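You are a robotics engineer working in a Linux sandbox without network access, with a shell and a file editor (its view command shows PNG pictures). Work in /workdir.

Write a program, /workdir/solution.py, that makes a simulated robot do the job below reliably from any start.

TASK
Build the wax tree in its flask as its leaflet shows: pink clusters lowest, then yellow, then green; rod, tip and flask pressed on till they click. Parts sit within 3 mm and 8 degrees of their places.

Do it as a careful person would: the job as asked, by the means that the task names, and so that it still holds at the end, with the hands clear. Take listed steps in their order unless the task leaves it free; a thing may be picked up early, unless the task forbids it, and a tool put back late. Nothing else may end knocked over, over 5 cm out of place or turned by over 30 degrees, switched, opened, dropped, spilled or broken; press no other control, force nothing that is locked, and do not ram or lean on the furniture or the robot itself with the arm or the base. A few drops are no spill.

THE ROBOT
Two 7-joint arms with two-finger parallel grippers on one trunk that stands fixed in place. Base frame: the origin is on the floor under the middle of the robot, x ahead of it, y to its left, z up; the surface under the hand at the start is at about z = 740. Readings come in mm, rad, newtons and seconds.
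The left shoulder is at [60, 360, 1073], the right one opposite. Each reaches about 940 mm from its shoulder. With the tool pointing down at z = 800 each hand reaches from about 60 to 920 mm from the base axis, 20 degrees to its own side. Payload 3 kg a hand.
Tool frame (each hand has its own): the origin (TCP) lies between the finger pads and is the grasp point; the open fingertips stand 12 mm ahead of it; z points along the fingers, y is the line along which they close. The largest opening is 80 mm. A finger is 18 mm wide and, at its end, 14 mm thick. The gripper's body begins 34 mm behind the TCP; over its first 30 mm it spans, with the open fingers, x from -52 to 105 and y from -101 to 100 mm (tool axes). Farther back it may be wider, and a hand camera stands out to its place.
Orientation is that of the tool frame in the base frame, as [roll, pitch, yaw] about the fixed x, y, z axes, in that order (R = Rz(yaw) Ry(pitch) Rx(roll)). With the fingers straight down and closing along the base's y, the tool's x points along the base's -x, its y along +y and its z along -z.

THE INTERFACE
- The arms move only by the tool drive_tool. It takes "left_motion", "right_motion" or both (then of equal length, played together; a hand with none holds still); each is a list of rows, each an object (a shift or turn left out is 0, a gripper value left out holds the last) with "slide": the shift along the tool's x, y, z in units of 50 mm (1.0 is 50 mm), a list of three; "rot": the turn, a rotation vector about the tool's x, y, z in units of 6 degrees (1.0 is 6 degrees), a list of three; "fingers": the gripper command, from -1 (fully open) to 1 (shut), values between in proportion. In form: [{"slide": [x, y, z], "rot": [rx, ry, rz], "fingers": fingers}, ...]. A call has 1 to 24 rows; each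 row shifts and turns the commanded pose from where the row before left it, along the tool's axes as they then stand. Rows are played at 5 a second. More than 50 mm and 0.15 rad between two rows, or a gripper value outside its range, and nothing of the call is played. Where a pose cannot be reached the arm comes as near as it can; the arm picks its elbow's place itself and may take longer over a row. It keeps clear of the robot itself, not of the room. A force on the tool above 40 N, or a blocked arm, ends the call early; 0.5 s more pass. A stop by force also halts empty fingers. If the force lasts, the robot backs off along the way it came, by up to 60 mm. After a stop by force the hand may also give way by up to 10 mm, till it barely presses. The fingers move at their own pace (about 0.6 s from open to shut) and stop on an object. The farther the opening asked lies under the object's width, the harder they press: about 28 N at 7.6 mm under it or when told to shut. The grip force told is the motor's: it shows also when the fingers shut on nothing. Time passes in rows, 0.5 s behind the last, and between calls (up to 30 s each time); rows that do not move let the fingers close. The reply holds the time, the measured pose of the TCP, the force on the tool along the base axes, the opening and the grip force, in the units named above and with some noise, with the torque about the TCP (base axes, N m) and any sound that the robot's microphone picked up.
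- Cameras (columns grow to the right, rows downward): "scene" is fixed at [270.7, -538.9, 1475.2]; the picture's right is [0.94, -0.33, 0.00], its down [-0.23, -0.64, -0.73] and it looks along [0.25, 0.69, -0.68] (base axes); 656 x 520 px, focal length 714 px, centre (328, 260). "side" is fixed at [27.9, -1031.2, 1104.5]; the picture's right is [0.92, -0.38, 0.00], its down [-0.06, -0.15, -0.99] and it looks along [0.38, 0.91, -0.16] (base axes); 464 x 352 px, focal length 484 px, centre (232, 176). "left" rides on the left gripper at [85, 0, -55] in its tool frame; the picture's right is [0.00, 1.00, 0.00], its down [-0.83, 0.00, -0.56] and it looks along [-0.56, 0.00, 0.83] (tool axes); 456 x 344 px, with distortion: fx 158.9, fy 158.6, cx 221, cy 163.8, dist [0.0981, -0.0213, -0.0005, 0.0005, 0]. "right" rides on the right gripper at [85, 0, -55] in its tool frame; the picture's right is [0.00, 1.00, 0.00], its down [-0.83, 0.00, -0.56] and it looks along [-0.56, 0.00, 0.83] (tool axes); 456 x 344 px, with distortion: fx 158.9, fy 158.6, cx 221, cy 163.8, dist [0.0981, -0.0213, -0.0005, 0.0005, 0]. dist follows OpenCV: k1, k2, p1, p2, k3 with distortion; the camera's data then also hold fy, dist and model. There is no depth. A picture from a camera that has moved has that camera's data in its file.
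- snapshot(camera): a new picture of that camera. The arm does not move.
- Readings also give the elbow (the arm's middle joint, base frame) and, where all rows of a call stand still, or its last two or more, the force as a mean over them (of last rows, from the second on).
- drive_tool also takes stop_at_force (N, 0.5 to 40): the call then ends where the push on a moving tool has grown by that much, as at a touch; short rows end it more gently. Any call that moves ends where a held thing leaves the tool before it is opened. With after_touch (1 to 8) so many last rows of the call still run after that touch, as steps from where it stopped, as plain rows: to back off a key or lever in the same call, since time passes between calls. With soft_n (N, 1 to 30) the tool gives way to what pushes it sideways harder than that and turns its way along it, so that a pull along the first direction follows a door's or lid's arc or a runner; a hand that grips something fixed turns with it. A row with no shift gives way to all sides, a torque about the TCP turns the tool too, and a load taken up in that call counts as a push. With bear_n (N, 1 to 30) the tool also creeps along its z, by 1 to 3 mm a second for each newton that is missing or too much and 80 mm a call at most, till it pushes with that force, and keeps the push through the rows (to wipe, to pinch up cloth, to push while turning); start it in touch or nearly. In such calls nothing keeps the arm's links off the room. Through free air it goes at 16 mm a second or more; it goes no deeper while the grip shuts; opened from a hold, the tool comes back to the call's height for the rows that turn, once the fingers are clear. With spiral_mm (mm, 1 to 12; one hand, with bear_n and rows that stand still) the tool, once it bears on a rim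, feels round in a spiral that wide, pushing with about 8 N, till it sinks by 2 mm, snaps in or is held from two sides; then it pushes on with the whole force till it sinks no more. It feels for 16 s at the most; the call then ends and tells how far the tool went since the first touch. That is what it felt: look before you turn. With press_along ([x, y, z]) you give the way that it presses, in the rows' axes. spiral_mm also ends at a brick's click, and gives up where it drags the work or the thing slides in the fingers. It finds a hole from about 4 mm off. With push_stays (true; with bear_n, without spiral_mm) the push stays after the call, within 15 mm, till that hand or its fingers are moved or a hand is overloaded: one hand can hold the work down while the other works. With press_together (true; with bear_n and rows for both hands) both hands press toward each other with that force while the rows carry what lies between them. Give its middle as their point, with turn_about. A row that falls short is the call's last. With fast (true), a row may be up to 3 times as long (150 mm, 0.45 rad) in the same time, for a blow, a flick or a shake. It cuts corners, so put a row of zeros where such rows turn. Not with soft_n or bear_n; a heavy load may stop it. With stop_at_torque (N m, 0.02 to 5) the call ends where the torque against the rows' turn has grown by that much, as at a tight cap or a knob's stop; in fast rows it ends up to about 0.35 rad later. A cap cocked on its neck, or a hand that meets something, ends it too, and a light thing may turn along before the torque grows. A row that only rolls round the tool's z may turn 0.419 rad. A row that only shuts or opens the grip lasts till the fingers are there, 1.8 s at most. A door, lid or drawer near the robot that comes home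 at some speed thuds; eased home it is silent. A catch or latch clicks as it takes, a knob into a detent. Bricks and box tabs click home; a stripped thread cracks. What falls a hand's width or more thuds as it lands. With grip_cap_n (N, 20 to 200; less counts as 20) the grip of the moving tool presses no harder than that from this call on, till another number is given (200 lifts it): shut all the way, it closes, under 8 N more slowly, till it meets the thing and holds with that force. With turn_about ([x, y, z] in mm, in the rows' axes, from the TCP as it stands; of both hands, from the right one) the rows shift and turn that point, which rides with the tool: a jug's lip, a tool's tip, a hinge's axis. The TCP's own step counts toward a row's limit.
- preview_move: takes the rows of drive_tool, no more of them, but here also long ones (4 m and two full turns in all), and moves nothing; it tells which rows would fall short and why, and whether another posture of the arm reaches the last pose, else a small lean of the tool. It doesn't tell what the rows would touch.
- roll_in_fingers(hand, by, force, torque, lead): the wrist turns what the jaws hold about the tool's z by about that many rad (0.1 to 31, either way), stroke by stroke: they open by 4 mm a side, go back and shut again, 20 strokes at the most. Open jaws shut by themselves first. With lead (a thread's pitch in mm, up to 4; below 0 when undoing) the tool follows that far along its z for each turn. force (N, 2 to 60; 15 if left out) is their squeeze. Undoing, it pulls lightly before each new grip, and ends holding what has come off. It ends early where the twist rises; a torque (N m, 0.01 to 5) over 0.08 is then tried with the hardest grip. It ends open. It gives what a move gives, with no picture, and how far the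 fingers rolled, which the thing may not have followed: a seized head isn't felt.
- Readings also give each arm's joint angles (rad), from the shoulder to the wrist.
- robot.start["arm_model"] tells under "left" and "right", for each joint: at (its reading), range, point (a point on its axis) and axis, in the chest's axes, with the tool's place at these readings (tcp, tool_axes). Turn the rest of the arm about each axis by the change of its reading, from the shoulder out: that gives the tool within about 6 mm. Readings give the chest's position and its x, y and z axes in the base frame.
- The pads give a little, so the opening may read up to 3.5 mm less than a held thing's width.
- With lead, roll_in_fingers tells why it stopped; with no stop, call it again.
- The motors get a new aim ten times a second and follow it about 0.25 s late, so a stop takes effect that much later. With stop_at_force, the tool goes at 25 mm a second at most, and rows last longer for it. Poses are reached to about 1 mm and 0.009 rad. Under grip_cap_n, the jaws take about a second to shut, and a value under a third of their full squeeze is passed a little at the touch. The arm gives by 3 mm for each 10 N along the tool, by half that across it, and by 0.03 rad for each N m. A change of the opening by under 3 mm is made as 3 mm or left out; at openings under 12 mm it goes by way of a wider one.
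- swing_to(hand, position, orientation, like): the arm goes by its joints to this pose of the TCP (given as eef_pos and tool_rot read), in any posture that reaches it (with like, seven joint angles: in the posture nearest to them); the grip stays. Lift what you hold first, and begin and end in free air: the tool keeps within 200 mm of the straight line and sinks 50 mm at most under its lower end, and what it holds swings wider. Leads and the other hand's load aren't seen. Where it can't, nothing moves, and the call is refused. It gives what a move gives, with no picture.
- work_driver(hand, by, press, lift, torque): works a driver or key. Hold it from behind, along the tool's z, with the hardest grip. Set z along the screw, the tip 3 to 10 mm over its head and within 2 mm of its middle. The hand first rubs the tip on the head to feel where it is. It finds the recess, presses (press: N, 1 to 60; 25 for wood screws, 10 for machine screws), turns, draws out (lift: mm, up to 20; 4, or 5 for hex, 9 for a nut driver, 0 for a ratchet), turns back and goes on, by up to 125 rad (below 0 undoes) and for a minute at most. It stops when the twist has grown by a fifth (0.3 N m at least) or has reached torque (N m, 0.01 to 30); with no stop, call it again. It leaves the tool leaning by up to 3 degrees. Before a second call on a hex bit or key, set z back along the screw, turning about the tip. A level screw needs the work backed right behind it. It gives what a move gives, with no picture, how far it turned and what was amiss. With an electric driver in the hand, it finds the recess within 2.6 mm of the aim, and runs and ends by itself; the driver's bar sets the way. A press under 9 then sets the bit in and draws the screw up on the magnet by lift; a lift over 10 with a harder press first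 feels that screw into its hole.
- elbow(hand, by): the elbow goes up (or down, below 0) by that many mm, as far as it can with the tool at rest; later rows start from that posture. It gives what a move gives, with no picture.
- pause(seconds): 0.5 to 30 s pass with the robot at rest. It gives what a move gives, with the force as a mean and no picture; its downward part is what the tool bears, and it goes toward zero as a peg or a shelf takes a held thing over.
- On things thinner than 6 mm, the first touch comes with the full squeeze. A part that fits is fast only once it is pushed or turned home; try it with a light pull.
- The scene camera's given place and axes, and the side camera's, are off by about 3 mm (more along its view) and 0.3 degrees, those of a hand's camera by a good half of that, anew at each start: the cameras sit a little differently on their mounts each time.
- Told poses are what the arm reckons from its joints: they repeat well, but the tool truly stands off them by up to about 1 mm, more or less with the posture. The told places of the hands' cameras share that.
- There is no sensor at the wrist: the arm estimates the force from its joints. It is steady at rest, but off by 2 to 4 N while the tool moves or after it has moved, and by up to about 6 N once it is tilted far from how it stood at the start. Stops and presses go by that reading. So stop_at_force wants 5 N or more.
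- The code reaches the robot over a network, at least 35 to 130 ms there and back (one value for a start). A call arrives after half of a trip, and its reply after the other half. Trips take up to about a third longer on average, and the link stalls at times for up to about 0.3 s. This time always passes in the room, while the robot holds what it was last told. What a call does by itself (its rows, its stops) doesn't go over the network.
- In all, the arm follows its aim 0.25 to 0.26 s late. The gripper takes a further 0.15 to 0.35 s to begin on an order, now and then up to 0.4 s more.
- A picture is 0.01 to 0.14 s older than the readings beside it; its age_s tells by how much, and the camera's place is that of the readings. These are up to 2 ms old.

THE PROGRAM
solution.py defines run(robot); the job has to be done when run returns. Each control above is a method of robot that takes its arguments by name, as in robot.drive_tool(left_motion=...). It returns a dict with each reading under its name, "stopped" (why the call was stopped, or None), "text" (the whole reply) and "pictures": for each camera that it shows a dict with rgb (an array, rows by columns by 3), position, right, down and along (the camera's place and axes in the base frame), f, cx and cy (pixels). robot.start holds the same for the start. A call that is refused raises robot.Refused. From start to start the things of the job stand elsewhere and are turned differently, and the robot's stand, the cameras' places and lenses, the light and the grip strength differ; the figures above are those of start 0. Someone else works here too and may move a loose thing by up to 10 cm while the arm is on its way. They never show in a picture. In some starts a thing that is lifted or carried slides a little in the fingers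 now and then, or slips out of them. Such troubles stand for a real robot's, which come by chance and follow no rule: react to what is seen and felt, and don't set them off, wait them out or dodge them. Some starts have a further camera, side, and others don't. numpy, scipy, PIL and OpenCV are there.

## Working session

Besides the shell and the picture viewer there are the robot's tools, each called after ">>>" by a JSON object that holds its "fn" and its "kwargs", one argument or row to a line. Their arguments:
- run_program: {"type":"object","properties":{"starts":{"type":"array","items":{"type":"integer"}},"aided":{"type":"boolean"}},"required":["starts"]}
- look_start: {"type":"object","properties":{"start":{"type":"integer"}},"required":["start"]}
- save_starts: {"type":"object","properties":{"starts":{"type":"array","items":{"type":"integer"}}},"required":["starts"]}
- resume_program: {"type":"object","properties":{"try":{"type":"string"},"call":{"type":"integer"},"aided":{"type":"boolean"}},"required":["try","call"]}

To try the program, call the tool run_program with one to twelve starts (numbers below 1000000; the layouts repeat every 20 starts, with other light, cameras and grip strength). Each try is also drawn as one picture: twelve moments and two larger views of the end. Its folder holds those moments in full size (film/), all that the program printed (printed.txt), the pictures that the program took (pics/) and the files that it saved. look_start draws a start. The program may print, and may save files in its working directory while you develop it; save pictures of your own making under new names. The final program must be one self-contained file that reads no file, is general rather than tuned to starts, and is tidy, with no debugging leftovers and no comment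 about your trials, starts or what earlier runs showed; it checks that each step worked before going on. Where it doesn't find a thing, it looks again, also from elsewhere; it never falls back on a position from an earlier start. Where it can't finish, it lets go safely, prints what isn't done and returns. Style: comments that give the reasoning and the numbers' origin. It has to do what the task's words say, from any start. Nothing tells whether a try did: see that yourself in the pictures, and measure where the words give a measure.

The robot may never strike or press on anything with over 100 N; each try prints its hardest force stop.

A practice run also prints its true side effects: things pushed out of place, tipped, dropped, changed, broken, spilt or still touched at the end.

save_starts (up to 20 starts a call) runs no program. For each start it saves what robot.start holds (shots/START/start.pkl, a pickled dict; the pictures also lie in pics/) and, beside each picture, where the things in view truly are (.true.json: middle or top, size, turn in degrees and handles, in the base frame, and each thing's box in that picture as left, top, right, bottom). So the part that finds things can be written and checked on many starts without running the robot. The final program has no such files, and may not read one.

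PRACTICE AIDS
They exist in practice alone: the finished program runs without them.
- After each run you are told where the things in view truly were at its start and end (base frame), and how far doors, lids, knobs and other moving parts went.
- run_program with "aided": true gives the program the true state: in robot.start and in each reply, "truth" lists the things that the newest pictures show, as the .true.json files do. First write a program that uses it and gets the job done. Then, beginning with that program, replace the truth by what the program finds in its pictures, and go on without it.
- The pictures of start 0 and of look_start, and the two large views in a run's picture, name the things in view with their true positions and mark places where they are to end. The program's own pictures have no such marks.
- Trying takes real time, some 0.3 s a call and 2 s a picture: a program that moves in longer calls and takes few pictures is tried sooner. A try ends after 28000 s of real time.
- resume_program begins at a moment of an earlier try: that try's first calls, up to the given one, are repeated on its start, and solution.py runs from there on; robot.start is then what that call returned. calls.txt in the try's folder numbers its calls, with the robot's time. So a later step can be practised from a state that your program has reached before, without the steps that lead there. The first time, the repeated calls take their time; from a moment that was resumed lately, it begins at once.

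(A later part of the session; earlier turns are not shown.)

```bash
cd /workdir; cat src/g_bench.py
```

```text
# ----------------------------------------------------------------------------------------- bench
KIT = {'rod': 1, 'base': 1, 'sleeve': 1, 'flask': 1, 'pink': 2, 'tip': 1, 'yellow': 2, 'green': 4}
PARKED = {'left': pose([330, 330, 1120], DOWN), 'right': pose([300, -480, 1120], DOWN)}
MIDDLE = {'left': pose([450, 150, 1080], DOWN), 'right': pose([450, -200, 1080], DOWN)}
# Two rows of views, from over the leaflet's top (1005) and no nearer the wall than the shoulder.
SURVEY = ([pose([420, y, 1045], hand_axes(0, deg(20))) for y in (340, 120, -100)]
          + [pose([620, y, 1035], hand_axes(0, deg(10))) for y in (-80, 130, 340)])
ELSEWHERE = [(0, 0, 0), (-100, -150, 0), (100, 150, 0), (100, -150, 0), (-100, 150, 0)]
TOUCH = 8.0     # N: the least force stop that the arm's own estimate doesn't set off


def turned(position, yaws=YAWS):
    return [pose(position, turn(yaw * UP)) for yaw in yaws]


def effort(arm, tool):
    """A pose's cost: the turn to it, and a camera that looks toward the robot and the green floor."""
    return 3 * angle_between(arm.tool, tool) + 25 * max(tool[0, 0], 0)


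class Bench:
    """The two arms and what they know of the table: looking, moving about, taking and leaving."""

    def __init__(self, robot):
        self.robot = robot
        self.left, self.right = Arm(robot, 'left'), Arm(robot, 'right')
        self.room, self.parts, self.just_surveyed = None, [], False
        self.failed = []        # the tool's poses in grips that were reached for and came to nothing
        self.offsets = itertools.cycle(ELSEWHERE)

    def of(self, kind=None, state=None):
        return [part for part in self.parts if kind in (None, part.kind) and state in (None, part.state)]

    def tops(self, without=()):
        """Points on everything that stands on the table."""
        return np.vstack([self.room.things] + [part.corners() for part in self.parts
                                               if part not in without and part.state != 'held'])

    # -- moving about

    def lowest(self, arm, tool):
        pieces = hand_pieces(80, arm.load)
        return place(tool, np.vstack([piece for piece, _ in pieces]))[:, 2].min()

    def ceiling(self, arm):
        """The height above which all is free where that arm works, save the leaflet and the wall."""
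        if not self.parts:
            return TABLE + 200
        tops = self.tops()
        if arm is self.left:
            tops = tops[tops[:, 1] > self.room.left - KIT_WIDTH]
        return tops[:, 2].max(initial=TABLE + FLASK_LENGTH) + 10

    def hover(self, arm, tool):
        """The pose straight over this one at which hand and load clear everything."""
        return shifted(tool, max(0, self.ceiling(arm) + 20 - self.lowest(arm, tool)) * UP)

    def rise(self, arm):
        target = self.hover(arm, arm.tool)
        if target[2, 3] > arm.tool[2, 3] + 3:
            arm.go(target, 30, within=8)

    def way_is_free(self, arm, postures):
        pieces, ceiling = hand_pieces(80, arm.load), self.ceiling(arm)
        for start, end in zip(postures, postures[1:]):
            for joints in np.linspace(start, end, 16)[1:-1]:
                tool = arm.tool_at(joints)
                if self.lowest(arm, tool) < ceiling or (
                        self.room and wall_gap(arm, joints, tool, pieces, self.room) < 0):
                    return False
        return True

    def travel(self, arm, tool):
        """Goes up, across, and to rest over the pose. The other arm is put out of the way first."""
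        other = self.right if arm is self.left else self.left
        if distance(other.tool, PARKED[other.side]) > 50 and tool is not PARKED[arm.side]:
            self.travel(other, PARKED[other.side])
        self.rise(arm)
        target = self.hover(arm, tool)
        goal = arm.solve(target)
        if goal is None:
            raise Retry(f'the {arm.side} hand cannot get over its aim')
        way = [goal]
        if not self.way_is_free(arm, [arm.joints, goal]):       # turn the hand in mid-air instead
            middle = arm.solve(MIDDLE[arm.side])[:6]
            way = [np.append(middle, arm.joints[6]), np.append(middle, goal[6]), goal]
        for joints in way:
            if any(part.lies() for part in arm.load):
                # Slipping out at a swing's speed, it would roll far: it goes by slow rows.
                for stage in np.linspace(arm.joints, joints, 5)[1:]:
                    arm.go(arm.tool_at(stage), 10, within=10)
                    arm.swing(stage)
            else:
                arm.swing(joints)
        arm.go(target)

    def best_pose(self, arm, tools, tops, opening=80):
        """Of these poses for the empty hand, the nearest that has room; None if none has."""
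        best = cheapest([(effort(arm, tool), (tool,)) for tool in tools],
                        lambda tool: clearance(arm, tool, opening, {}, self.room, tops))
        return best and best[0]

    # -- looking

    def look(self, arm):
        picture = self.robot.snapshot(camera=arm.side)['pictures'][arm.side]
        view = View(picture, arm.tool, arm.opening, arm.mount)
        view.scenery = self.room.scenery() if self.room else {}
        return view

    def views(self, arm, tools):
        views = []
        for tool in tools:
            self.travel(arm, tool)
            views.append(self.look(arm))
        return views

    def view_from(self, tools):
        """A view from the best of these poses, or from over it."""
        arm = self.left
        tool = self.best_pose(arm, tools, self.tops())
        if tool is None:
            tool = self.best_pose(arm, [self.hover(arm, tool) for tool in tools], self.tops())
        if tool is None:
            raise Retry('the hand has no room to look')
        self.travel(arm, tool)
        arm.jaws(80)
        arm.go(tool, stop_at_force=TOUCH)
        return self.look(arm)

    def close_views(self, arm, offset):
        """Three views round a point near the middle of the small parts."""
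        small = [part.middle() for part in self.parts if part.kind in CLUSTERS]
        spot = np.median(small or [MIDDLE['left'][:3, 3]], axis=0) + offset
        most_left = self.room.left - 230 if arm is self.left else 100
        spot = np.clip(spot, [440, 0, TABLE], [max(self.room.leaflet[0, 3] - 130, 440), most_left, TABLE])
        return self.views(arm, [pose(spot, hand_axes(yaw)) for yaw in deg([60, -30, -120])])

    def besides(self, part):
        return [other for other in self.parts if other is not part]

    def seen(self, part, view):
        """How much of the part that view can show, from 0 to 1."""
        return Window(view, part.outline(), self.besides(part), 0).seen

    def measure(self, part, views, free, reach=6.0, others=None):
        """The frame that the views give the part, which has to be about where it was thought."""
        probe = part.outline()
        overlap = fit(probe, views, others or self.besides(part), free, reach) or 0
        least = 0.25 if probe.kind == 'rim' else 0.5    # a rim is lost where the leaflet is behind it
        if overlap < least or distance(probe.frame, part.frame) > 2 * reach:
            raise Retry(f'the {part.kind} is not where it should be')
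        return probe.frame

    def check_load(self, view, slack=3.0):
        """The part must still sit in the left hand as it was taken, or have slid straight down.
        Against the far background its outline reads some 1 mm off, so less than 2 is let be."""
        arm, (part,) = self.left, self.left.load
        if self.seen(part, view) < 0.35:
            return
        window = Window(view, part.outline(), self.besides(part), 20)
        drop = max(np.arange(0, 36, 1.0), key=lambda drop: window.overlap(shifted(part.frame, -drop * UP)))
        slid = Part(part.kind, shifted(part.frame, -drop * UP * (drop >= 2)), part.shape)
        if distance(self.measure(slid, [view], 'xy', 4, self.besides(part)), slid.frame) > slack:
            raise Retry(f'the {part.kind} has shifted in the fingers')
        part.frame, arm.load[part] = slid.frame, np.linalg.inv(arm.tool) @ slid.frame

    def inspect(self, view):
        """Someone else may have moved a part into the hand's way: those in full view are checked."""
        for part in self.of(state='loose'):
            if np.linalg.norm(part.middle() - view.position) < 330 and self.seen(part, view) > 0.9:
                self.measure(part, [view], 'xy')

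    def find_kit(self, views):
        """Finds anew all that is loose, and the base with whatever has been built on it."""
        self.parts = [part for part in self.parts if part.state != 'loose']
        for base in self.of('base', 'built'):
            for found in find('base', 1, views, self.room, self.of(state='held')):
                if distance(found.frame, base.frame) > 8:
                    self.shift_tree((found.frame - base.frame)[:3, 3])
        for kind, count in KIT.items():
            if len(self.of(kind)) < count:
                self.parts += find(kind, count - len(self.of(kind)), views, self.room, self.parts)

    def shift_tree(self, shift):
        for part in self.of(state='built'):
            part.frame = shifted(part.frame, [shift[0], shift[1], 0])

    def survey(self):
        """Finds the kit and maps the rest; each time, the close views are taken from elsewhere."""
        for _ in range(3):
            views, first = self.views(self.left, SURVEY), self.room is None
            if first:
                self.room = Room(views)
                self.left.wall = self.room.wall
                for view in views:
                    view.scenery = self.room.scenery()
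            self.find_kit(views)
            views += self.close_views(self.left, next(self.offsets))
            if first:
                self.left.mount = calibrate(views, self.parts)
            self.find_kit(views)
            if len(self.parts) == sum(KIT.values()):
                break
        self.room.map_things(views, self.parts)
        self.just_surveyed = True

    # -- taking and leaving

    def choose(self, parts, without=()):
        """The best (arm, part, grip) for any of these parts, or None. The right arm only fetches."""
        tops = {part: self.tops([part, *without]) for part in parts}

        def failures(tool):
            return sum(distance(tool, other) < 30 and angle_between(tool, other) < deg(25)
                       for other in self.failed)

        options = [(grip.cost + 40 * (arm is self.right) + 20 * failures(grip.tool()), (arm, part, grip))
                   for arm in (self.left, self.right) for part in parts for grip in grips(part)]
        return cheapest(options, lambda arm, part, grip: grip_gap(arm, grip, self.room, tops[part]))

    def blocker(self, parts):
        """The choice of a grip on a loose part that is in the way of all grips on one of these."""
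        for part in parts:
            gaps = {other: np.linalg.norm(other.middle() - part.middle())
                    for other in self.of(state='loose') if other is not part and other.kind != 'rod'}
            near = sorted((other for other in gaps if gaps[other] < 200), key=gaps.get)
            for count, other in enumerate(near, 1):
                if self.choose([part], near[:count]):
                    return self.choose([other])
        return None

    def take(self, arm, part, grip):
        """Looks from the side and then from close above the grip, and shuts the jaws on the part.

        A view is sure only of what lies across it. The jaws will centre the part across the
        second view, so it is the first that decides how well the part is known in the hand.
        """
        def aim(height=0.0):
            return shifted(part.frame @ np.linalg.inv(grip.hold), height * UP)

        if not arm.mount.any():
            arm.mount = calibrate(self.close_views(arm, 0), self.parts)
        part.frame, middle = grip.frame, part.middle()
        sides = [self.hover(arm, spun(aim(), yaw, middle)) for yaw in deg([90, -90])]
        side = self.best_pose(arm, sides, self.tops()) if grip.good and not grip.arc() else None
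        views = self.views(arm, [aim() if side is None else side])
        if not self.just_surveyed:
            self.inspect(views[0])
        self.just_surveyed = False
        part.frame = self.measure(part, views, free_axes(part), 8)
        self.failed.append(aim())       # till it has worked
        self.travel(arm, aim())
        arm.jaws(grip.opening)
        fingertips = place(aim(), np.vstack(finger_shape(grip.opening)))[:, 2].min()
        above = part.corners()[:, 2].max() + 12 - fingertips
        arm.go(aim(above), stop_at_force=TOUCH)
        views.append(self.look(arm))
        # With two sides, a free height takes up what shadows add to the outline's lower edge.
        part.frame = self.measure(part, views, free_axes(part) + 'z' * (side is not None), 3)
        part.frame[2, 3] = grip.frame[2, 3]
        arm.go(aim(above - 6), within=0.8, stop_at_force=TOUCH)
        arm.go(aim(), within=0.8, stop_at_force=TOUCH)
        fragile, soft = part.kind in CLUSTERS, part.kind == 'base'
        if not (arm.pinch(grip.width) if fragile else arm.clamp(grip.width, soft)):
            arm.jaws(grip.opening)
            raise Retry(f'the jaws missed the {part.kind}')
        self.failed.pop()
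        hold = np.linalg.inv(arm.tool) @ part.frame
        hold[1, 3] = grip.hold[1, 3]        # the jaws have centred it
        arm.load, arm.taken, part.state = {part: hold}, (arm.tool, arm.opening), 'held'

    def stand_up(self, arm, grip):
        part, = arm.load
        for tool in grip._replace(frame=part.frame, hold=arm.load[part]).arc():
            arm.go(tool, 12, within=4)
        arm.slide(shifted(arm.tool, -5 * UP), 2, stop_at_force=6)
        part.frame = pose([*part.frame[:2, 3], TABLE], turn(yaw_of(part.frame) * UP))
        self.release(arm, 'loose')

    def release(self, arm, state):
        """Opens just enough to come free, and goes up."""
        part, = arm.load
        arm.load, part.state = {}, state
        arm.jaws(min(arm.opening + (10 if part.kind in CLUSTERS else 18), 80))
        arm.go(shifted(arm.tool, 30 * UP), 10)
        self.rise(arm)

    def free_spots(self, margin):
        """Places on the table in easy reach, those with the most room round them first."""
        spots = GRID[::4, ::4].reshape(-1, 3) + TABLE * UP
        spots = spots[self.room.inside(spots, margin) & (spots[:, 1] > self.room.left - KIT_WIDTH + 100)]
        room = cKDTree(self.tops()[:, :2]).query(spots[:, :2])[0]
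        reach = np.linalg.norm((spots - self.left.pivots[0])[:, :2], axis=1)
        cost = (-np.minimum(room, 150) + np.maximum(abs(reach - 520) - 130, 0)
                + np.maximum(spots[:, 1] - self.room.left + 200, 0)
                + np.maximum(spots[:, 0] - self.room.leaflet[0, 3] + 160, 0)
                + np.linalg.norm((spots - self.left.tool[:3, 3])[:, :2], axis=1) / 20)
        return spots[np.argsort(cost)][:150]

    def setting(self, arm, frames, without=(), allowed=lambda frame: True):
        """Of these frames for the held part, that which the hand reaches best; None if none."""
        tops = self.tops(without)

        def gap(frame):
            room = clearance(arm, arm.carrying(frame), min(arm.opening + 18, 80), arm.load, self.room, tops)
            return room if room < 0 or allowed(frame) else -1

        best = cheapest([(effort(arm, arm.carrying(frame)), (frame,)) for frame in frames], gap)
        return best and best[0]

    def put_down(self, arm, suits=lambda spot: True):
        """Puts the held part at a free spot from which the left hand can take it well.
        Returns whether there was one; if not, the part goes back to where it was taken."""
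        (part, hold), = arm.load.items()
        rest, margin = (LYING[part.kind], 130) if abs(hold[2, 2]) < 0.3 else (np.eye(4), 80)
        tops, taken = self.tops(), []

        def handy(frame):
            return any(grip_gap(self.left, grip, self.room, tops) > 6
                       for grip in grips(Part(part.kind, frame)) if grip.good and grip.cost < 12)

        for spot in self.free_spots(margin):
            if any(np.linalg.norm(spot - other) < 70 for other in taken) or not suits(spot):
                continue
            frame = self.setting(arm, [frame @ rest for frame in turned(spot)], allowed=handy)
            if frame is None:
                continue
            self.travel(arm, arm.carrying(frame))
            view = self.look(arm)
            ground = np.vstack([circle(radius, 0) for radius in (10, 20, 30, 40)]) + spot
            shown = view.open & (cv2.dilate(view.draw([part.corners()]), np.ones((15, 15))) == 0)
            if view.sample(shown * (1 - view.mask('table')), ground).sum() > 8:
                taken.append(spot)
                continue
            arm.go(arm.carrying(frame, 30), stop_at_force=TOUCH)    # the part may have slid down
            # A gentle grip cannot feel the table; a firm one goes on till it does.
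            arm.slide(arm.carrying(frame, 0.5 if part.kind in CLUSTERS else -4), 2, stop_at_force=6)
            part.frame = pose([*part.frame[:2, 3], frame[2, 3]], frame[:3, :3])
            self.release(arm, 'loose')
            return True
        self.put_back(arm)
        return False

    def put_back(self, arm):
        """Lowers the held part where it was taken, till it touches."""
        tool, _ = arm.taken
        self.travel(arm, tool)
        arm.go(self.hover(arm, tool), within=0.8)
        arm.slide(tool, 3, stop_at_force=6)
        self.release(arm, 'loose')

    def fetch(self, kind):
        """Gets a part of that kind into the left hand, in a grip that can set it in its place."""
        if self.of(kind, 'held'):
            return self.of(kind, 'held')[0]
        for _ in range(6):
            parts = self.of(kind, 'loose')
            choice = self.choose(parts) or self.blocker(parts)
            if choice is None:
                break
            arm, part, grip = choice
            self.take(arm, part, grip)
            if grip.arc():
                self.stand_up(arm, grip)
                continue
            arm.go(shifted(arm.tool, 25 * UP), 8)
            self.rise(arm)
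            if part in parts and arm is self.left and grip.good:
                return part
            self.put_down(arm)
        raise Retry(f'no {kind} lies where it can be taken')
```

```bash
cd /workdir; cat src/h_job.py; cat src/z_dev.py; cat mk.sh ed.py
```

```text
# ------------------------------------------------------------------------------------------- job
# The leaflet's order, and the height of each part's foot over the table in the finished tree: the
# base's floor is 6 thick, the lowest hub rests 14 up the rod, the tip covers 8 of the rod, and the
# sleeve 12 of the flask.
ORDER = ['base', 'rod'] + ['pink'] * 2 + ['yellow'] * 2 + ['green'] * 4 + ['tip', 'flask', 'sleeve']
SEATS = [0, 6, *(20 + HUB * np.arange(8)), 6 + ROD_LENGTH - 8, 6, 6 + FLASK_LENGTH - 12]
# How far over its seat a part rests when it has missed the mouth, and at most when it has found
# it. The rod's fit grips from the very mouth, so there the two cannot be told apart.
FITS = {'rod': (10, 13), 'tip': (8, 6.5), 'flask': (9, 4.5), 'sleeve': (12, 4)}
# To pinch a low cluster the hand leans so far that the rod passes its palm.
TWIST_PITCHES = ((0,), (40, 45, 50), (-45, -55))


class Job(Bench):
    """The leaflet's steps. add() takes the next one and check() looks at what it has done."""

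    def __init__(self, robot):
        super().__init__(robot)
        self.pressed = set()        # the kinds that have been felt or heard to go home

    def built(self, kind):
        return self.of(kind, 'built')[0]

    def progress(self):
        return len(self.of(state='built'))

    def stack(self):
        return sorted((part for part in self.of(state='built') if part.kind in CLUSTERS),
                      key=lambda part: part.frame[2, 3])

    def deviations(self):
        """Each cluster's yaw less the quarter turns that it ought to have from the lowest."""
        yaws = np.array([yaw_of(part.frame) - level * np.pi / 2 for level, part in enumerate(self.stack())])
        return yaws[0] + wrap(yaws - yaws[0], np.pi)

    def seat(self):
        """Where the next part's foot belongs."""
        return self.built('base').frame[:3, 3] + SEATS[self.progress()] * UP

    # -- adding a part

    def suits(self, foot):
        """Whether the hand can work at a tree there from all sides, and still take every part."""
        loose = [part for part in self.of(state='loose') if part.kind not in ('base', 'rod')]
        fixed = np.vstack([self.room.things, cylinder(37, 0, 15) + foot,
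                           place(pose(foot + 6 * UP), np.vstack(SHAPES['rod']))])
        tops = np.vstack([fixed] + [part.corners() for part in loose])
        for yaw in YAWS[:12:2]:
            upright = twist_tools(foot + 90 * UP, yaw, (0,))
            leaning = twist_tools(foot + (SEATS[3] + 5) * UP, yaw, np.hstack(TWIST_PITCHES[1:]))
            if not all(any(clearance(self.left, tool, 56, {}, self.room, tops) > 2 for tool in tools)
                       for tools in (upright, leaning)):
                return False
        tops = np.vstack([fixed, cylinder(24, 60, 108) + foot, circle(8, 124) + foot])
        return all(any(grip_gap(arm, grip, self.room, tops) > 3
                       for arm in (self.left, self.right) for grip in grips(part))
                   for part in loose if np.linalg.norm(part.middle() - foot) < 250)

    def set_base(self):
        if not self.of('base'):
            raise Retry('the base is not in view')
        if not self.suits(self.of('base')[0].frame[:3, 3]):
            self.fetch('base')
            self.put_down(self.left, self.suits)
        self.of('base')[0].state = 'built'

    def bring(self, frames):
        """Carries the held part to above the best of these frames, which is returned.
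        A last look from there shows whether the part has slid or the tree has been moved."""
        frame = self.setting(self.left, frames, self.of(state='built'))
        if frame is None:
            raise Retry('the hand has no room at the tree')
        self.travel(self.left, self.left.carrying(frame))
        view, base = self.look(self.left), self.built('base')
        self.check_load(view)
        if self.seen(base, view) > 0.35:
            self.measure(base, [view], 'xy', 3)
        return frame

    def press(self, kind):
        """Lowers a part onto its seat and presses it home; the sleeve only has to rest there.

        The flask's seat is tight and low, so it is felt for in a spiral. The others catch their
        part from 1.7 mm off, but sideways force would drag or tip the light base: where such a
        part has missed, it is lifted and tried on a ring round that place.
        """
        arm, part, (mouth, inside) = self.left, self.fetch(kind), FITS[kind]
        frame = self.bring(turned(self.seat()))

        def missed():
            return part.frame[2, 3] > frame[2, 3] + inside

        arm.clicked = False
        for offset in [0 * UP, *circle(2.0, 0, 6)[[0, 3, 1, 4, 2, 5]]]:
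            aim = shifted(frame, offset)
            arm.go(arm.carrying(aim, mouth + 10), within=0.5, stop_at_force=TOUCH)
            if not (arm.slide(arm.carrying(aim, -8), 2, stop_at_force=TOUCH) or arm.clicked):
                raise Retry(f'the {kind} has met nothing')
            if missed():
                self.check_load(self.look(arm), 5)      # or has it only slid down in the fingers?
            if missed() and kind == 'flask':
                arm.drive([{}] * 3, bear_n=10, spiral_mm=3)
            if not missed() and (kind == 'sleeve' or arm.push_home()):
                break
            arm.go(shifted(arm.tool, mouth * UP), 4)
        else:
            raise Retry(f'the {kind} did not go home')
        self.shift_tree(offset)
        self.pressed.add(kind)
        part.frame = aim
        self.release(arm, 'built')

    def thread(self, kind):
        """Puts a cluster over the rod's end and lets it slide home.

        The palm would not pass the rod anyway, and a cluster that is led down rubs on the rod,
        which shakes those below out of line. Only the first is led as far as the palm allows.
        """
        arm, part, level = self.left, self.fetch(kind), len(self.stack())
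        yaws = self.deviations().mean() + level * np.pi / 2 + np.array([0, np.pi]) if level else YAWS
        frame = self.bring(turned(self.built('rod').frame[:3, 3] + (ROD_LENGTH - 10) * UP, yaws))
        arm.go(arm.carrying(frame, 13), within=0.5, stop_at_force=TOUCH)
        arm.go(arm.carrying(frame), 3, within=1.5, stop_at_force=TOUCH)
        self.check_load(self.look(arm), 5)      # had it missed the rod, that would have pushed it
        if not level:
            arm.go(arm.carrying(frame, -33), 4, within=1.5, stop_at_force=TOUCH)
        part.frame = pose(self.seat(), frame[:3, :3])
        self.release(arm, 'built')

    def add(self):
        kind = ORDER[self.progress()]
        if kind == 'base':
            self.set_base()
        elif kind in CLUSTERS:
            self.thread(kind)
        else:
            self.press(kind)

    # -- checking it

    def side_views(self, height):
        """Two views at right angles, with the open fingers over the base at that height. They
        are taken along the tree's axes, so the arm errs in them as it does when threading."""
        spot = self.built('base').frame[:3, 3] + height * UP
        axis = self.deviations().mean() if self.stack() else deg(45)
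        sides = [[pose(spot, hand_axes(axis + side + half)) for half in (0, np.pi)]
                 for side in (0, np.pi / 2)]
        sides.sort(key=lambda tools: -abs(tools[0][:3, 0] @ self.left.tool[:3, 0]))
        return [self.view_from(tools) for tools in sides]

    def follow_rod(self):
        """Measures the rod's upper end, which is what the parts must meet."""
        rod, views = self.built('rod'), self.side_views(SEATS[1] + ROD_LENGTH - 5)
        bare = SHAPES['rod'][2 + len(self.stack()):]
        rest = Part('rod', rod.frame, SHAPES['rod'][1:2] + bare[:-5])    # red too, so it is masked
        frame = self.measure(Part('rod', rod.frame, bare[-6:]), views, 'xyz', 4, [rest] + self.besides(rod))
        self.shift_tree((frame - rod.frame)[:3, 3])
        rod.frame = frame

    def read_turns(self):
        """Measures the clusters' yaws in a view down the rod. Returns whether the top one is there.

        The top one may have spun by any angle as it fell, and so may the one that it fell on. The
        top one matches by 0.65 to 0.9, which is 0.4 or more better than its not being there. Deeper
        down only the yellow ones show well enough to be followed, and those by small steps.
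        """
        lens = self.built('rod').frame[:3, 3] + (ROD_LENGTH + 60) * UP
        view = self.view_from([pose(lens, hand_axes(yaw, deg(15))) @ pose([-85, 0, 55]) for yaw in YAWS])
        for depth, part in enumerate(self.stack()[::-1]):
            if depth < (4 if part.kind == 'yellow' else 2):
                reach, play = 90 if depth < 2 else 8, 0 if depth else 2.5
                matches, without, shift = match_turns(part, view, self.of(state='built'), play)
                if depth == 0 and matches.max() < max(without + 0.2, 0.45):
                    return False
                view.position = view.position - shift
                angle = deg(np.argmax(matches[90 - reach:90 + reach]) - reach)
                part.frame = spun(part.frame, angle, part.middle())
        return True

    def twist(self, level, angle):
        """Pinches a cluster on the rod and turns it, and with it those that rest on it. It is
        lifted a little, so as not to drag those below; under the tip the stack has 1 mm of play."""
        arm, stack = self.left, self.stack()
        part, tops = stack[level], self.tops(stack)
        width, middle = SPANS[part.kind][0], part.frame[:3, 3] + 5 * UP
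        for pitches in TWIST_PITCHES:
            tool = self.best_pose(arm, twist_tools(middle, yaw_of(part.frame), pitches), tops, width + 9)
            if tool is not None:
                break
        else:
            return
        self.travel(arm, tool)
        arm.jaws(width + 9)
        arm.go(shifted(tool, 15 * UP), within=0.8, stop_at_force=TOUCH)
        arm.go(tool, 8, within=0.6, stop_at_force=TOUCH)
        if arm.pinch(width):
            lifted = shifted(arm.tool, (0.6 if self.of('tip', 'built') else 1.5) * UP)
            for aim in (lifted, lifted, spun(lifted, angle, middle)):
                arm.slide(aim, stop_at_force=TOUCH)
            for above in stack[level:]:
                above.frame = spun(above.frame, angle, middle)
        arm.jaws(width + 10)
        arm.go(shifted(arm.tool, 30 * UP), 10)

    def align(self, allowed):
        """Turns the lowest cluster that is more than `allowed` degrees out of line with those
        below it, or up to 5 deeper down, where it is less well seen. Returns whether none was."""
        if not self.read_turns():
            self.parts.remove(self.stack()[-1])
            raise Retry('the cluster is not on the rod')
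        yaws = self.deviations()
        for level in range(1, len(yaws)):
            error, depth = yaws[level] - yaws[:level].mean(), len(yaws) - 1 - level
            if abs(error) > deg(max(allowed, min(2.5 + 0.6 * depth, 5))):
                self.twist(level, -error)
                return False
        return True

    def check_seat(self, part):
        """Measures the base, tip, flask or sleeve. One that isn't home is taken to be set anew."""
        top = part.corners()[:, 2].max() - TABLE
        views = self.side_views(max(top + 25 * (part.kind != 'tip'), ROD_LENGTH))
        try:
            frame = self.measure(part, views, 'xyz', 6)
        except Retry:
            self.parts.remove(part)
            raise
        if part.kind == 'base' or (part.kind in self.pressed and frame[2, 3] < part.frame[2, 3] + 3):
            self.shift_tree((frame - part.frame)[:3, 3])
        else:
            print(f'The {part.kind} is not home.')
            part.frame, part.state = frame, 'loose'

    def check(self):
        """Looks at the part that was added last, and learns from it where the tree now stands.
        The tip's click can shake the clusters, and turning one can drag the base. The task allows
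        8 degrees, which are drawn on where turning does not help."""
        kind = ORDER[self.progress() - 1]
        for allowed in (2.5, 2.5, 3, 3, 4, 5, 6, 7):
            if kind == 'rod' or kind in CLUSTERS:
                self.follow_rod()
            elif self.of(kind, 'built'):
                self.check_seat(self.built(kind))
            if kind not in (*CLUSTERS, 'tip') or self.align(allowed):
                return
        raise Retry('a cluster stays out of line')

    # -- when a step has failed

    def let_go(self, keep=()):
        """Gets the hands clear, and empty but for these kinds."""
        for arm in (self.left, self.right):
            if arm.load and arm.opening < arm.taken[1] - 2:       # the jaws have run on: it is gone
                self.release(arm, 'loose')
            if arm is self.left and arm.joints[2] > 0.4:           # the elbow is out toward the wall
                arm.read(self.robot.elbow(hand=arm.side, by=60))
            self.rise(arm)
            kinds = [part.kind for part in arm.load if part.kind not in keep]
            if kinds == ['rod']:        # it cannot be stood on the table
                self.put_back(arm)
            elif kinds:
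                self.put_down(arm)

    def recover(self):
        """Finds everything anew. If the next part is nowhere on the table, it may have fallen
        into its place, so it is taken to be there till check() has looked."""
        self.let_go(keep=['rod'])
        self.survey()
        for kind in ORDER[max(self.progress(), 2):self.progress() + 1]:
            if len(self.of(kind)) < KIT[kind]:
                self.parts.append(Part(kind, pose(self.seat())))
                self.parts[-1].state = 'built'


def run(robot):
    job, done, tries, lost = Job(robot), 0, 0, True
    try:
        while done < len(ORDER):
            try:
                if lost:
                    job.recover()
                else:
                    job.add()
                job.check()
                lost, tries = False, 0 if job.progress() > done else tries + 1
                done = job.progress()
            except (Retry, robot.Refused) as trouble:
                print(f'Step {done + 1} ({ORDER[done]}): {trouble}.')
                lost, tries = True, tries + 1
            if tries > 14:
                raise Unfinished(f'the {ORDER[done]} could not be put in its place')
        print('The tree stands in its flask.')
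    except Unfinished as trouble:
        print(f'Not done: {", ".join(ORDER[done:])}; {trouble}.')
    try:
        job.let_go()
    except (Retry, robot.Refused) as trouble:
        print(f'The hands could not be cleared: {trouble}.')


# ======== dev instrumentation
import pickle, time, traceback
np.set_printoptions(precision=1, suppress=True, linewidth=200)
KIND = {'bead': 'pink', 'disc': 'yellow', 'earring': 'green', 'sprue base': 'base', 'sprue rod': 'rod', 'wax tip': 'tip', 'casting': 'flask', 'flask sleeve': 'sleeve'}
G = dict(truth=[], n=0, t=0, log=[], maxtries=None)
def P(*a): print('[%d %.0fs]' % (G['n'], G['t']), *a)
def true_of(part, frame=None):
    m = Part(part.kind, part.frame if frame is None else frame).middle()
    c = [t for t in G['truth'] if any(t['name'].startswith(n) and k == part.kind for n, k in KIND.items())]
    if not c: return ''
    t = min(c, key=lambda t: np.linalg.norm(m - t['centre']))
    f = part.frame if frame is None else frame
    lying = part.kind == 'flask' and abs(f[2, 2]) < .5
    dz = m[2] - t['centre'][2] if lying else f[2, 3] - t['foot_top_z'][0]
    dy = np.degrees(wrap(yaw_of(f) - deg(t['yaw']), np.pi)) if part.kind in CLUSTERS else 0
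    return 'err %.1f %.1f %.1f yaw %.1f tilt %s' % (*(m - t['centre'])[:2], dz, dy, t['tilt'])
class Spy:
    def __init__(self, robot): self._r = robot; self.start = robot.start; self.Refused = robot.Refused
    def __getattr__(self, name):
        def call(**k):
            G['n'] += 1
            r = getattr(self._r, name)(**k)
            if r.get('truth'): G['truth'] = r['truth']
            if 'time' in r: G['t'] = r['time']
            if k.get('spiral_mm'): print('spiral at', G['n'], r['left_eef_pos'], str(r['stopped'])[29:70])
            if r.get('stopped'): P('STOP', name, str(r['stopped']).split(';')[0].replace('the force on the tool ', '')[11:100], r.get('left_eef_pos'), r.get('left_ft_force'), r.get('left_joint angles') if 'blocked' in r['stopped'] else '')
            for line in r['text'].splitlines():
                if line.startswith('heard'): P(line)
            return r
        return call
_look = Bench.look
def look(self, arm):
    v = _look(self, arm)
    for p, hold in arm.load.items():
        c = [t for t in G['truth'] if any(t['name'].startswith(n) and k == p.kind for n, k in KIND.items())]
        if c:
            m = Part(p.kind, p.frame, SHAPES[p.kind]).middle(); t = min(c, key=lambda t: np.linalg.norm(m - t['centre']))
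            P('  INHAND', p.kind, (t['centre'] - m) @ arm.tool[:3, :3], 'tilt', t['tilt'], arm.opening, arm.squeeze)
    G['log'].append((G['n'], arm.side, {**v.picture, 'rgb': cv2.imencode('.jpg', v.picture['rgb'][..., ::-1], [cv2.IMWRITE_JPEG_QUALITY, 99, cv2.IMWRITE_JPEG_SAMPLING_FACTOR, cv2.IMWRITE_JPEG_SAMPLING_FACTOR_444])[1]}, arm.tool.copy(), arm.opening, arm.mount.copy(), [(p.kind, p.frame.copy(), p.state) for p in self.parts], G['truth'])); return v
Bench.look = look
_fit = fit
def fit(part, views, others, free='xyw', reach=6.0):
    G['ov'] = _fit(part, views, others, free, reach); G['fr'] = part.frame; return G['ov']
_measure = Bench.measure
def measure(self, part, views, free, reach=6.0, others=None):
    try: return _measure(self, part, views, free, reach, others)
    finally:
        ov = G['ov'] or -1
        if not G.get('quiet') or ov < .6:
            P('  meas', part.kind, part.state, free, 'ov %.2f' % ov, 'd', (G['fr'] - part.frame)[:3, 3], 'rot', np.degrees(turn_of(G['fr'][:3, :3] @ part.frame[:3, :3].T)), true_of(part, G['fr']))
Bench.measure = measure
_inspect = Bench.inspect
def inspect(self, view):
    G['quiet'] = True
    try: _inspect(self, view)
    finally: G['quiet'] = False
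Bench.inspect = inspect
_pick = Bench.take
def pick(self, arm, part, grip):
    P('PICK', arm.side, part.kind, part.middle(), 'cost %.0f w %.1f' % (grip.cost, grip.width), 'z', grip.tool()[:3, 2].round(2).tolist())
    _pick(self, arm, part, grip); P('  holds', arm.opening, arm.squeeze)
Bench.take = pick
_rel = Bench.release
def release(self, arm, state):
    part, = arm.load; P('RELEASE', part.kind, state, 'tcp', arm.tool[:3, 3], 'grip', arm.opening, arm.squeeze); _rel(self, arm, state)
Bench.release = release
_survey = Bench.survey
def survey(self):
    _survey(self); P('SURVEY', len(self.parts), 'missing', [k for k in KIT if len(self.of(k)) < KIT[k]], 'left', self.room.left, 'ceil', self.ceiling(self.left), self.ceiling(self.right))
Bench.survey = survey
_rt = Job.read_turns
def read_turns(self):
    r = _rt(self); foot = self.built('rod').frame[:2, 3]
    T = sorted((t for t in G['truth'] if 'cluster' in t['name'] and np.linalg.norm(np.array(t['centre'][:2]) - foot) < 6), key=lambda t: t['centre'][2])
    d = self.deviations(); e = [wrap(yaw_of(p.frame) - deg(t['yaw']), np.pi) for p, t in zip(self.stack(), T)]
    P('TURNS', r, np.degrees(d - d[0]).round(), 'err', np.degrees(e).round(), 'match', G.get('m')); return r
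Job.read_turns = read_turns
_mt = match_turns
def match_turns(part, view, others, play):
    m, w, s = _mt(part, view, others, play)
    if part.frame[2, 3] >= max(o.frame[2, 3] for o in others if o.kind in CLUSTERS):
        i = m.argmax(); far = np.abs(wrap(np.arange(180) - i, 180)) > 8; G['m'] = '%.2f far %.2f without %.2f shift %s' % (m.max(), m[far].max(), w, s[:2])
    return m, w, s
_tw = Job.twist
def twist(self, level, angle):
    P('TWIST', level, np.degrees(angle).round()); n = G['n']; _tw(self, level, angle)
    if G['n'] == n: print('no room to twist')
Job.twist = twist
_cl = Bench.check_load
def check_load(self, view, slack=3.0):
    part, = self.left.load; z = part.frame[2, 3]; _cl(self, view, slack)
    if abs(part.frame[2, 3] - z) > .5: print('slid', part.kind, round(z - part.frame[2, 3]), 'at', G['n'])
Bench.check_load = check_load
_ph = Arm.push_home
def push_home(self):
    n = G['n']; r = _ph(self); P('PUSH', r, 'calls', G['n'] - n, self.tool[:3, 3]); return r
Arm.push_home = push_home
def verdict():
    j = G['job']; b = j.of('base')
    if not b or not G['log'][-1][7]: return
    lv = {}
    for e in G['log']:
        base = [t for t in e[7] if t['name'] == 'sprue base']
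        for t in e[7]:
            if base and np.linalg.norm(np.subtract(t['centre'], base[0]['centre'])[:2]) < 8 and t['centre'][2] < 880:
                key = round((t['centre'][2] - 765.5) / 11) if 'cluster' in t['name'] else t['name'].split()[-1]
                lv[key] = (t, np.linalg.norm(np.subtract(t['centre'], base[0]['centre'])[:2]))
    if 0 in lv: print('yaws', [round(wrap(lv[k][0]['yaw'] - lv[0][0]['yaw'] - 90 * k, 180)) for k in range(8) if k in lv], 'tilts', [lv[k][0]['tilt'] for k in range(8) if k in lv])
    print(' '.join('%s z%.0f t%s d%.0f' % (k, lv[k][0]['foot_top_z'][0], lv[k][0]['tilt'], lv[k][1]) for k in ('rod', 'tip', 'flask', 'sleeve') if k in lv))
_run = run
_init = Job.__init__
def init(self, robot): _init(self, robot); G['job'] = self
Job.__init__ = init
def run(robot):
    if 'arm_model' not in robot.start: robot.start.update({k: v for k, v in START.items() if k not in robot.start})
    import io, contextlib
    t0 = time.process_time(); buf = io.StringIO()
    with contextlib.redirect_stdout(buf):
        try: _run(Spy(robot)); verdict()
        except Exception: print(traceback.format_exc())
    open('log.txt', 'w').write(buf.getvalue())
    lines = buf.getvalue().splitlines()
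    print('\n'.join(l[:130] for l in (lines[-40:] if G.get('all') else [l for l in lines if not l.startswith('[')][-14:])))
    P('cpu %.0f' % (time.process_time() - t0))
    room = G['job'].room
    pickle.dump((G['log'], room and room.__dict__), open('data.pkl', 'wb'))
#!/bin/sh
# mk.sh [dev]: builds solution.py from src
cd /workdir; cat src/[a-y]_*.py > solution.py; [ "$1" = dev ] && cat src/z_dev.py >> solution.py; python3 -m py_compile solution.py
def sub(f,a,b):
    f='/workdir/src/'+f; s=open(f).read(); assert s.count(a)==1,(f,a,s.count(a)); open(f,'w').write(s.replace(a,b))
def between(f,a,b,new):
    """replace from the start of a up to (not including) b"""
    f='/workdir/src/'+f; s=open(f).read(); assert s.count(a)==1,(f,a,s.count(a)); i=s.index(a); j=s.index(b,i) if b else len(s); open(f,'w').write(s[:i]+new+s[j:])
```

```bash
cd /workdir; ls runs/054_start1006 runs/054_start1006/film; ls runs/054_start1006/pics | tail -150 | tr '\n' ' '; head -5 runs/054_start1006/calls.txt
```

```text
runs/054_start1006:
calls.txt
film
film.png
pics
printed.txt
solution.py

runs/054_start1006/film:
00_0s.png
01_54s.png
02_90s.png
03_150s.png
04_235s.png
05_364s.png
06_497s.png
07_685s.png
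08_844s.png
09_1040s.png
10_1214s.png
11_1428s.png
711_left.json 711_left.png 714_left.json 714_left.png 717_left.json 717_left.png 720_left.json 720_left.png 723_left.json 723_left.png 726_left.json 726_left.png 729_left.json 729_left.png 732_left.json 732_left.png 735_left.json 735_left.png 740_left.json 740_left.png 746_left.json 746_left.png 750_left.json 750_left.png 761_left.json 761_left.png 764_left.json 764_left.png 767_left.json 767_left.png 770_left.json 770_left.png 773_left.json 773_left.png 776_left.json 776_left.png 779_left.json 779_left.png 782_left.json 782_left.png 785_left.json 785_left.png 790_left.json 790_left.png 797_left.json 797_left.png 801_left.json 801_left.png 804_left.json 804_left.png 807_left.json 807_left.png 810_left.json 810_left.png 813_left.json 813_left.png 816_left.json 816_left.png 819_left.json 819_left.png 822_left.json 822_left.png 825_left.json 825_left.png 828_left.json 828_left.png 833_left.json 833_left.png 839_left.json 839_left.png 844_left.json 844_left.png 852_left.json 852_left.png 855_left.json 855_left.png 858_left.json 858_left.png 861_left.json 861_left.png 864_left.json 864_left.png 867_left.json 867_left.png 870_left.json 870_left.png 873_left.json 873_left.png 876_left.json 876_left.png 881_left.json 881_left.png 888_left.json 888_left.png 892_left.json 892_left.png 895_left.json 895_left.png 898_left.json 898_left.png 901_left.json 901_left.png 904_left.json 904_left.png 907_left.json 907_left.png 910_left.json 910_left.png 913_left.json 913_left.png 916_left.json 916_left.png 919_left.json 919_left.png 924_left.json 924_left.png 930_left.json 930_left.png 934_left.json 934_left.png 943_left.json 943_left.png 946_left.json 946_left.png 949_left.json 949_left.png 952_left.json 952_left.png 955_left.json 955_left.png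 958_left.json 958_left.png 961_left.json 961_left.png 964_left.json 964_left.png 967_left.json 967_left.png 972_left.json 972_left.png 978_left.json 978_left.png 982_left.json 982_left.png 993_left.json 993_left.png 996_left.json 996_left.png 999_left.json 999_left.png 1 2.4 s swing_to
2 3.4 s drive_tool
3 4.8 s swing_to
4 5.8 s drive_tool
5 5.8 s snapshot
```

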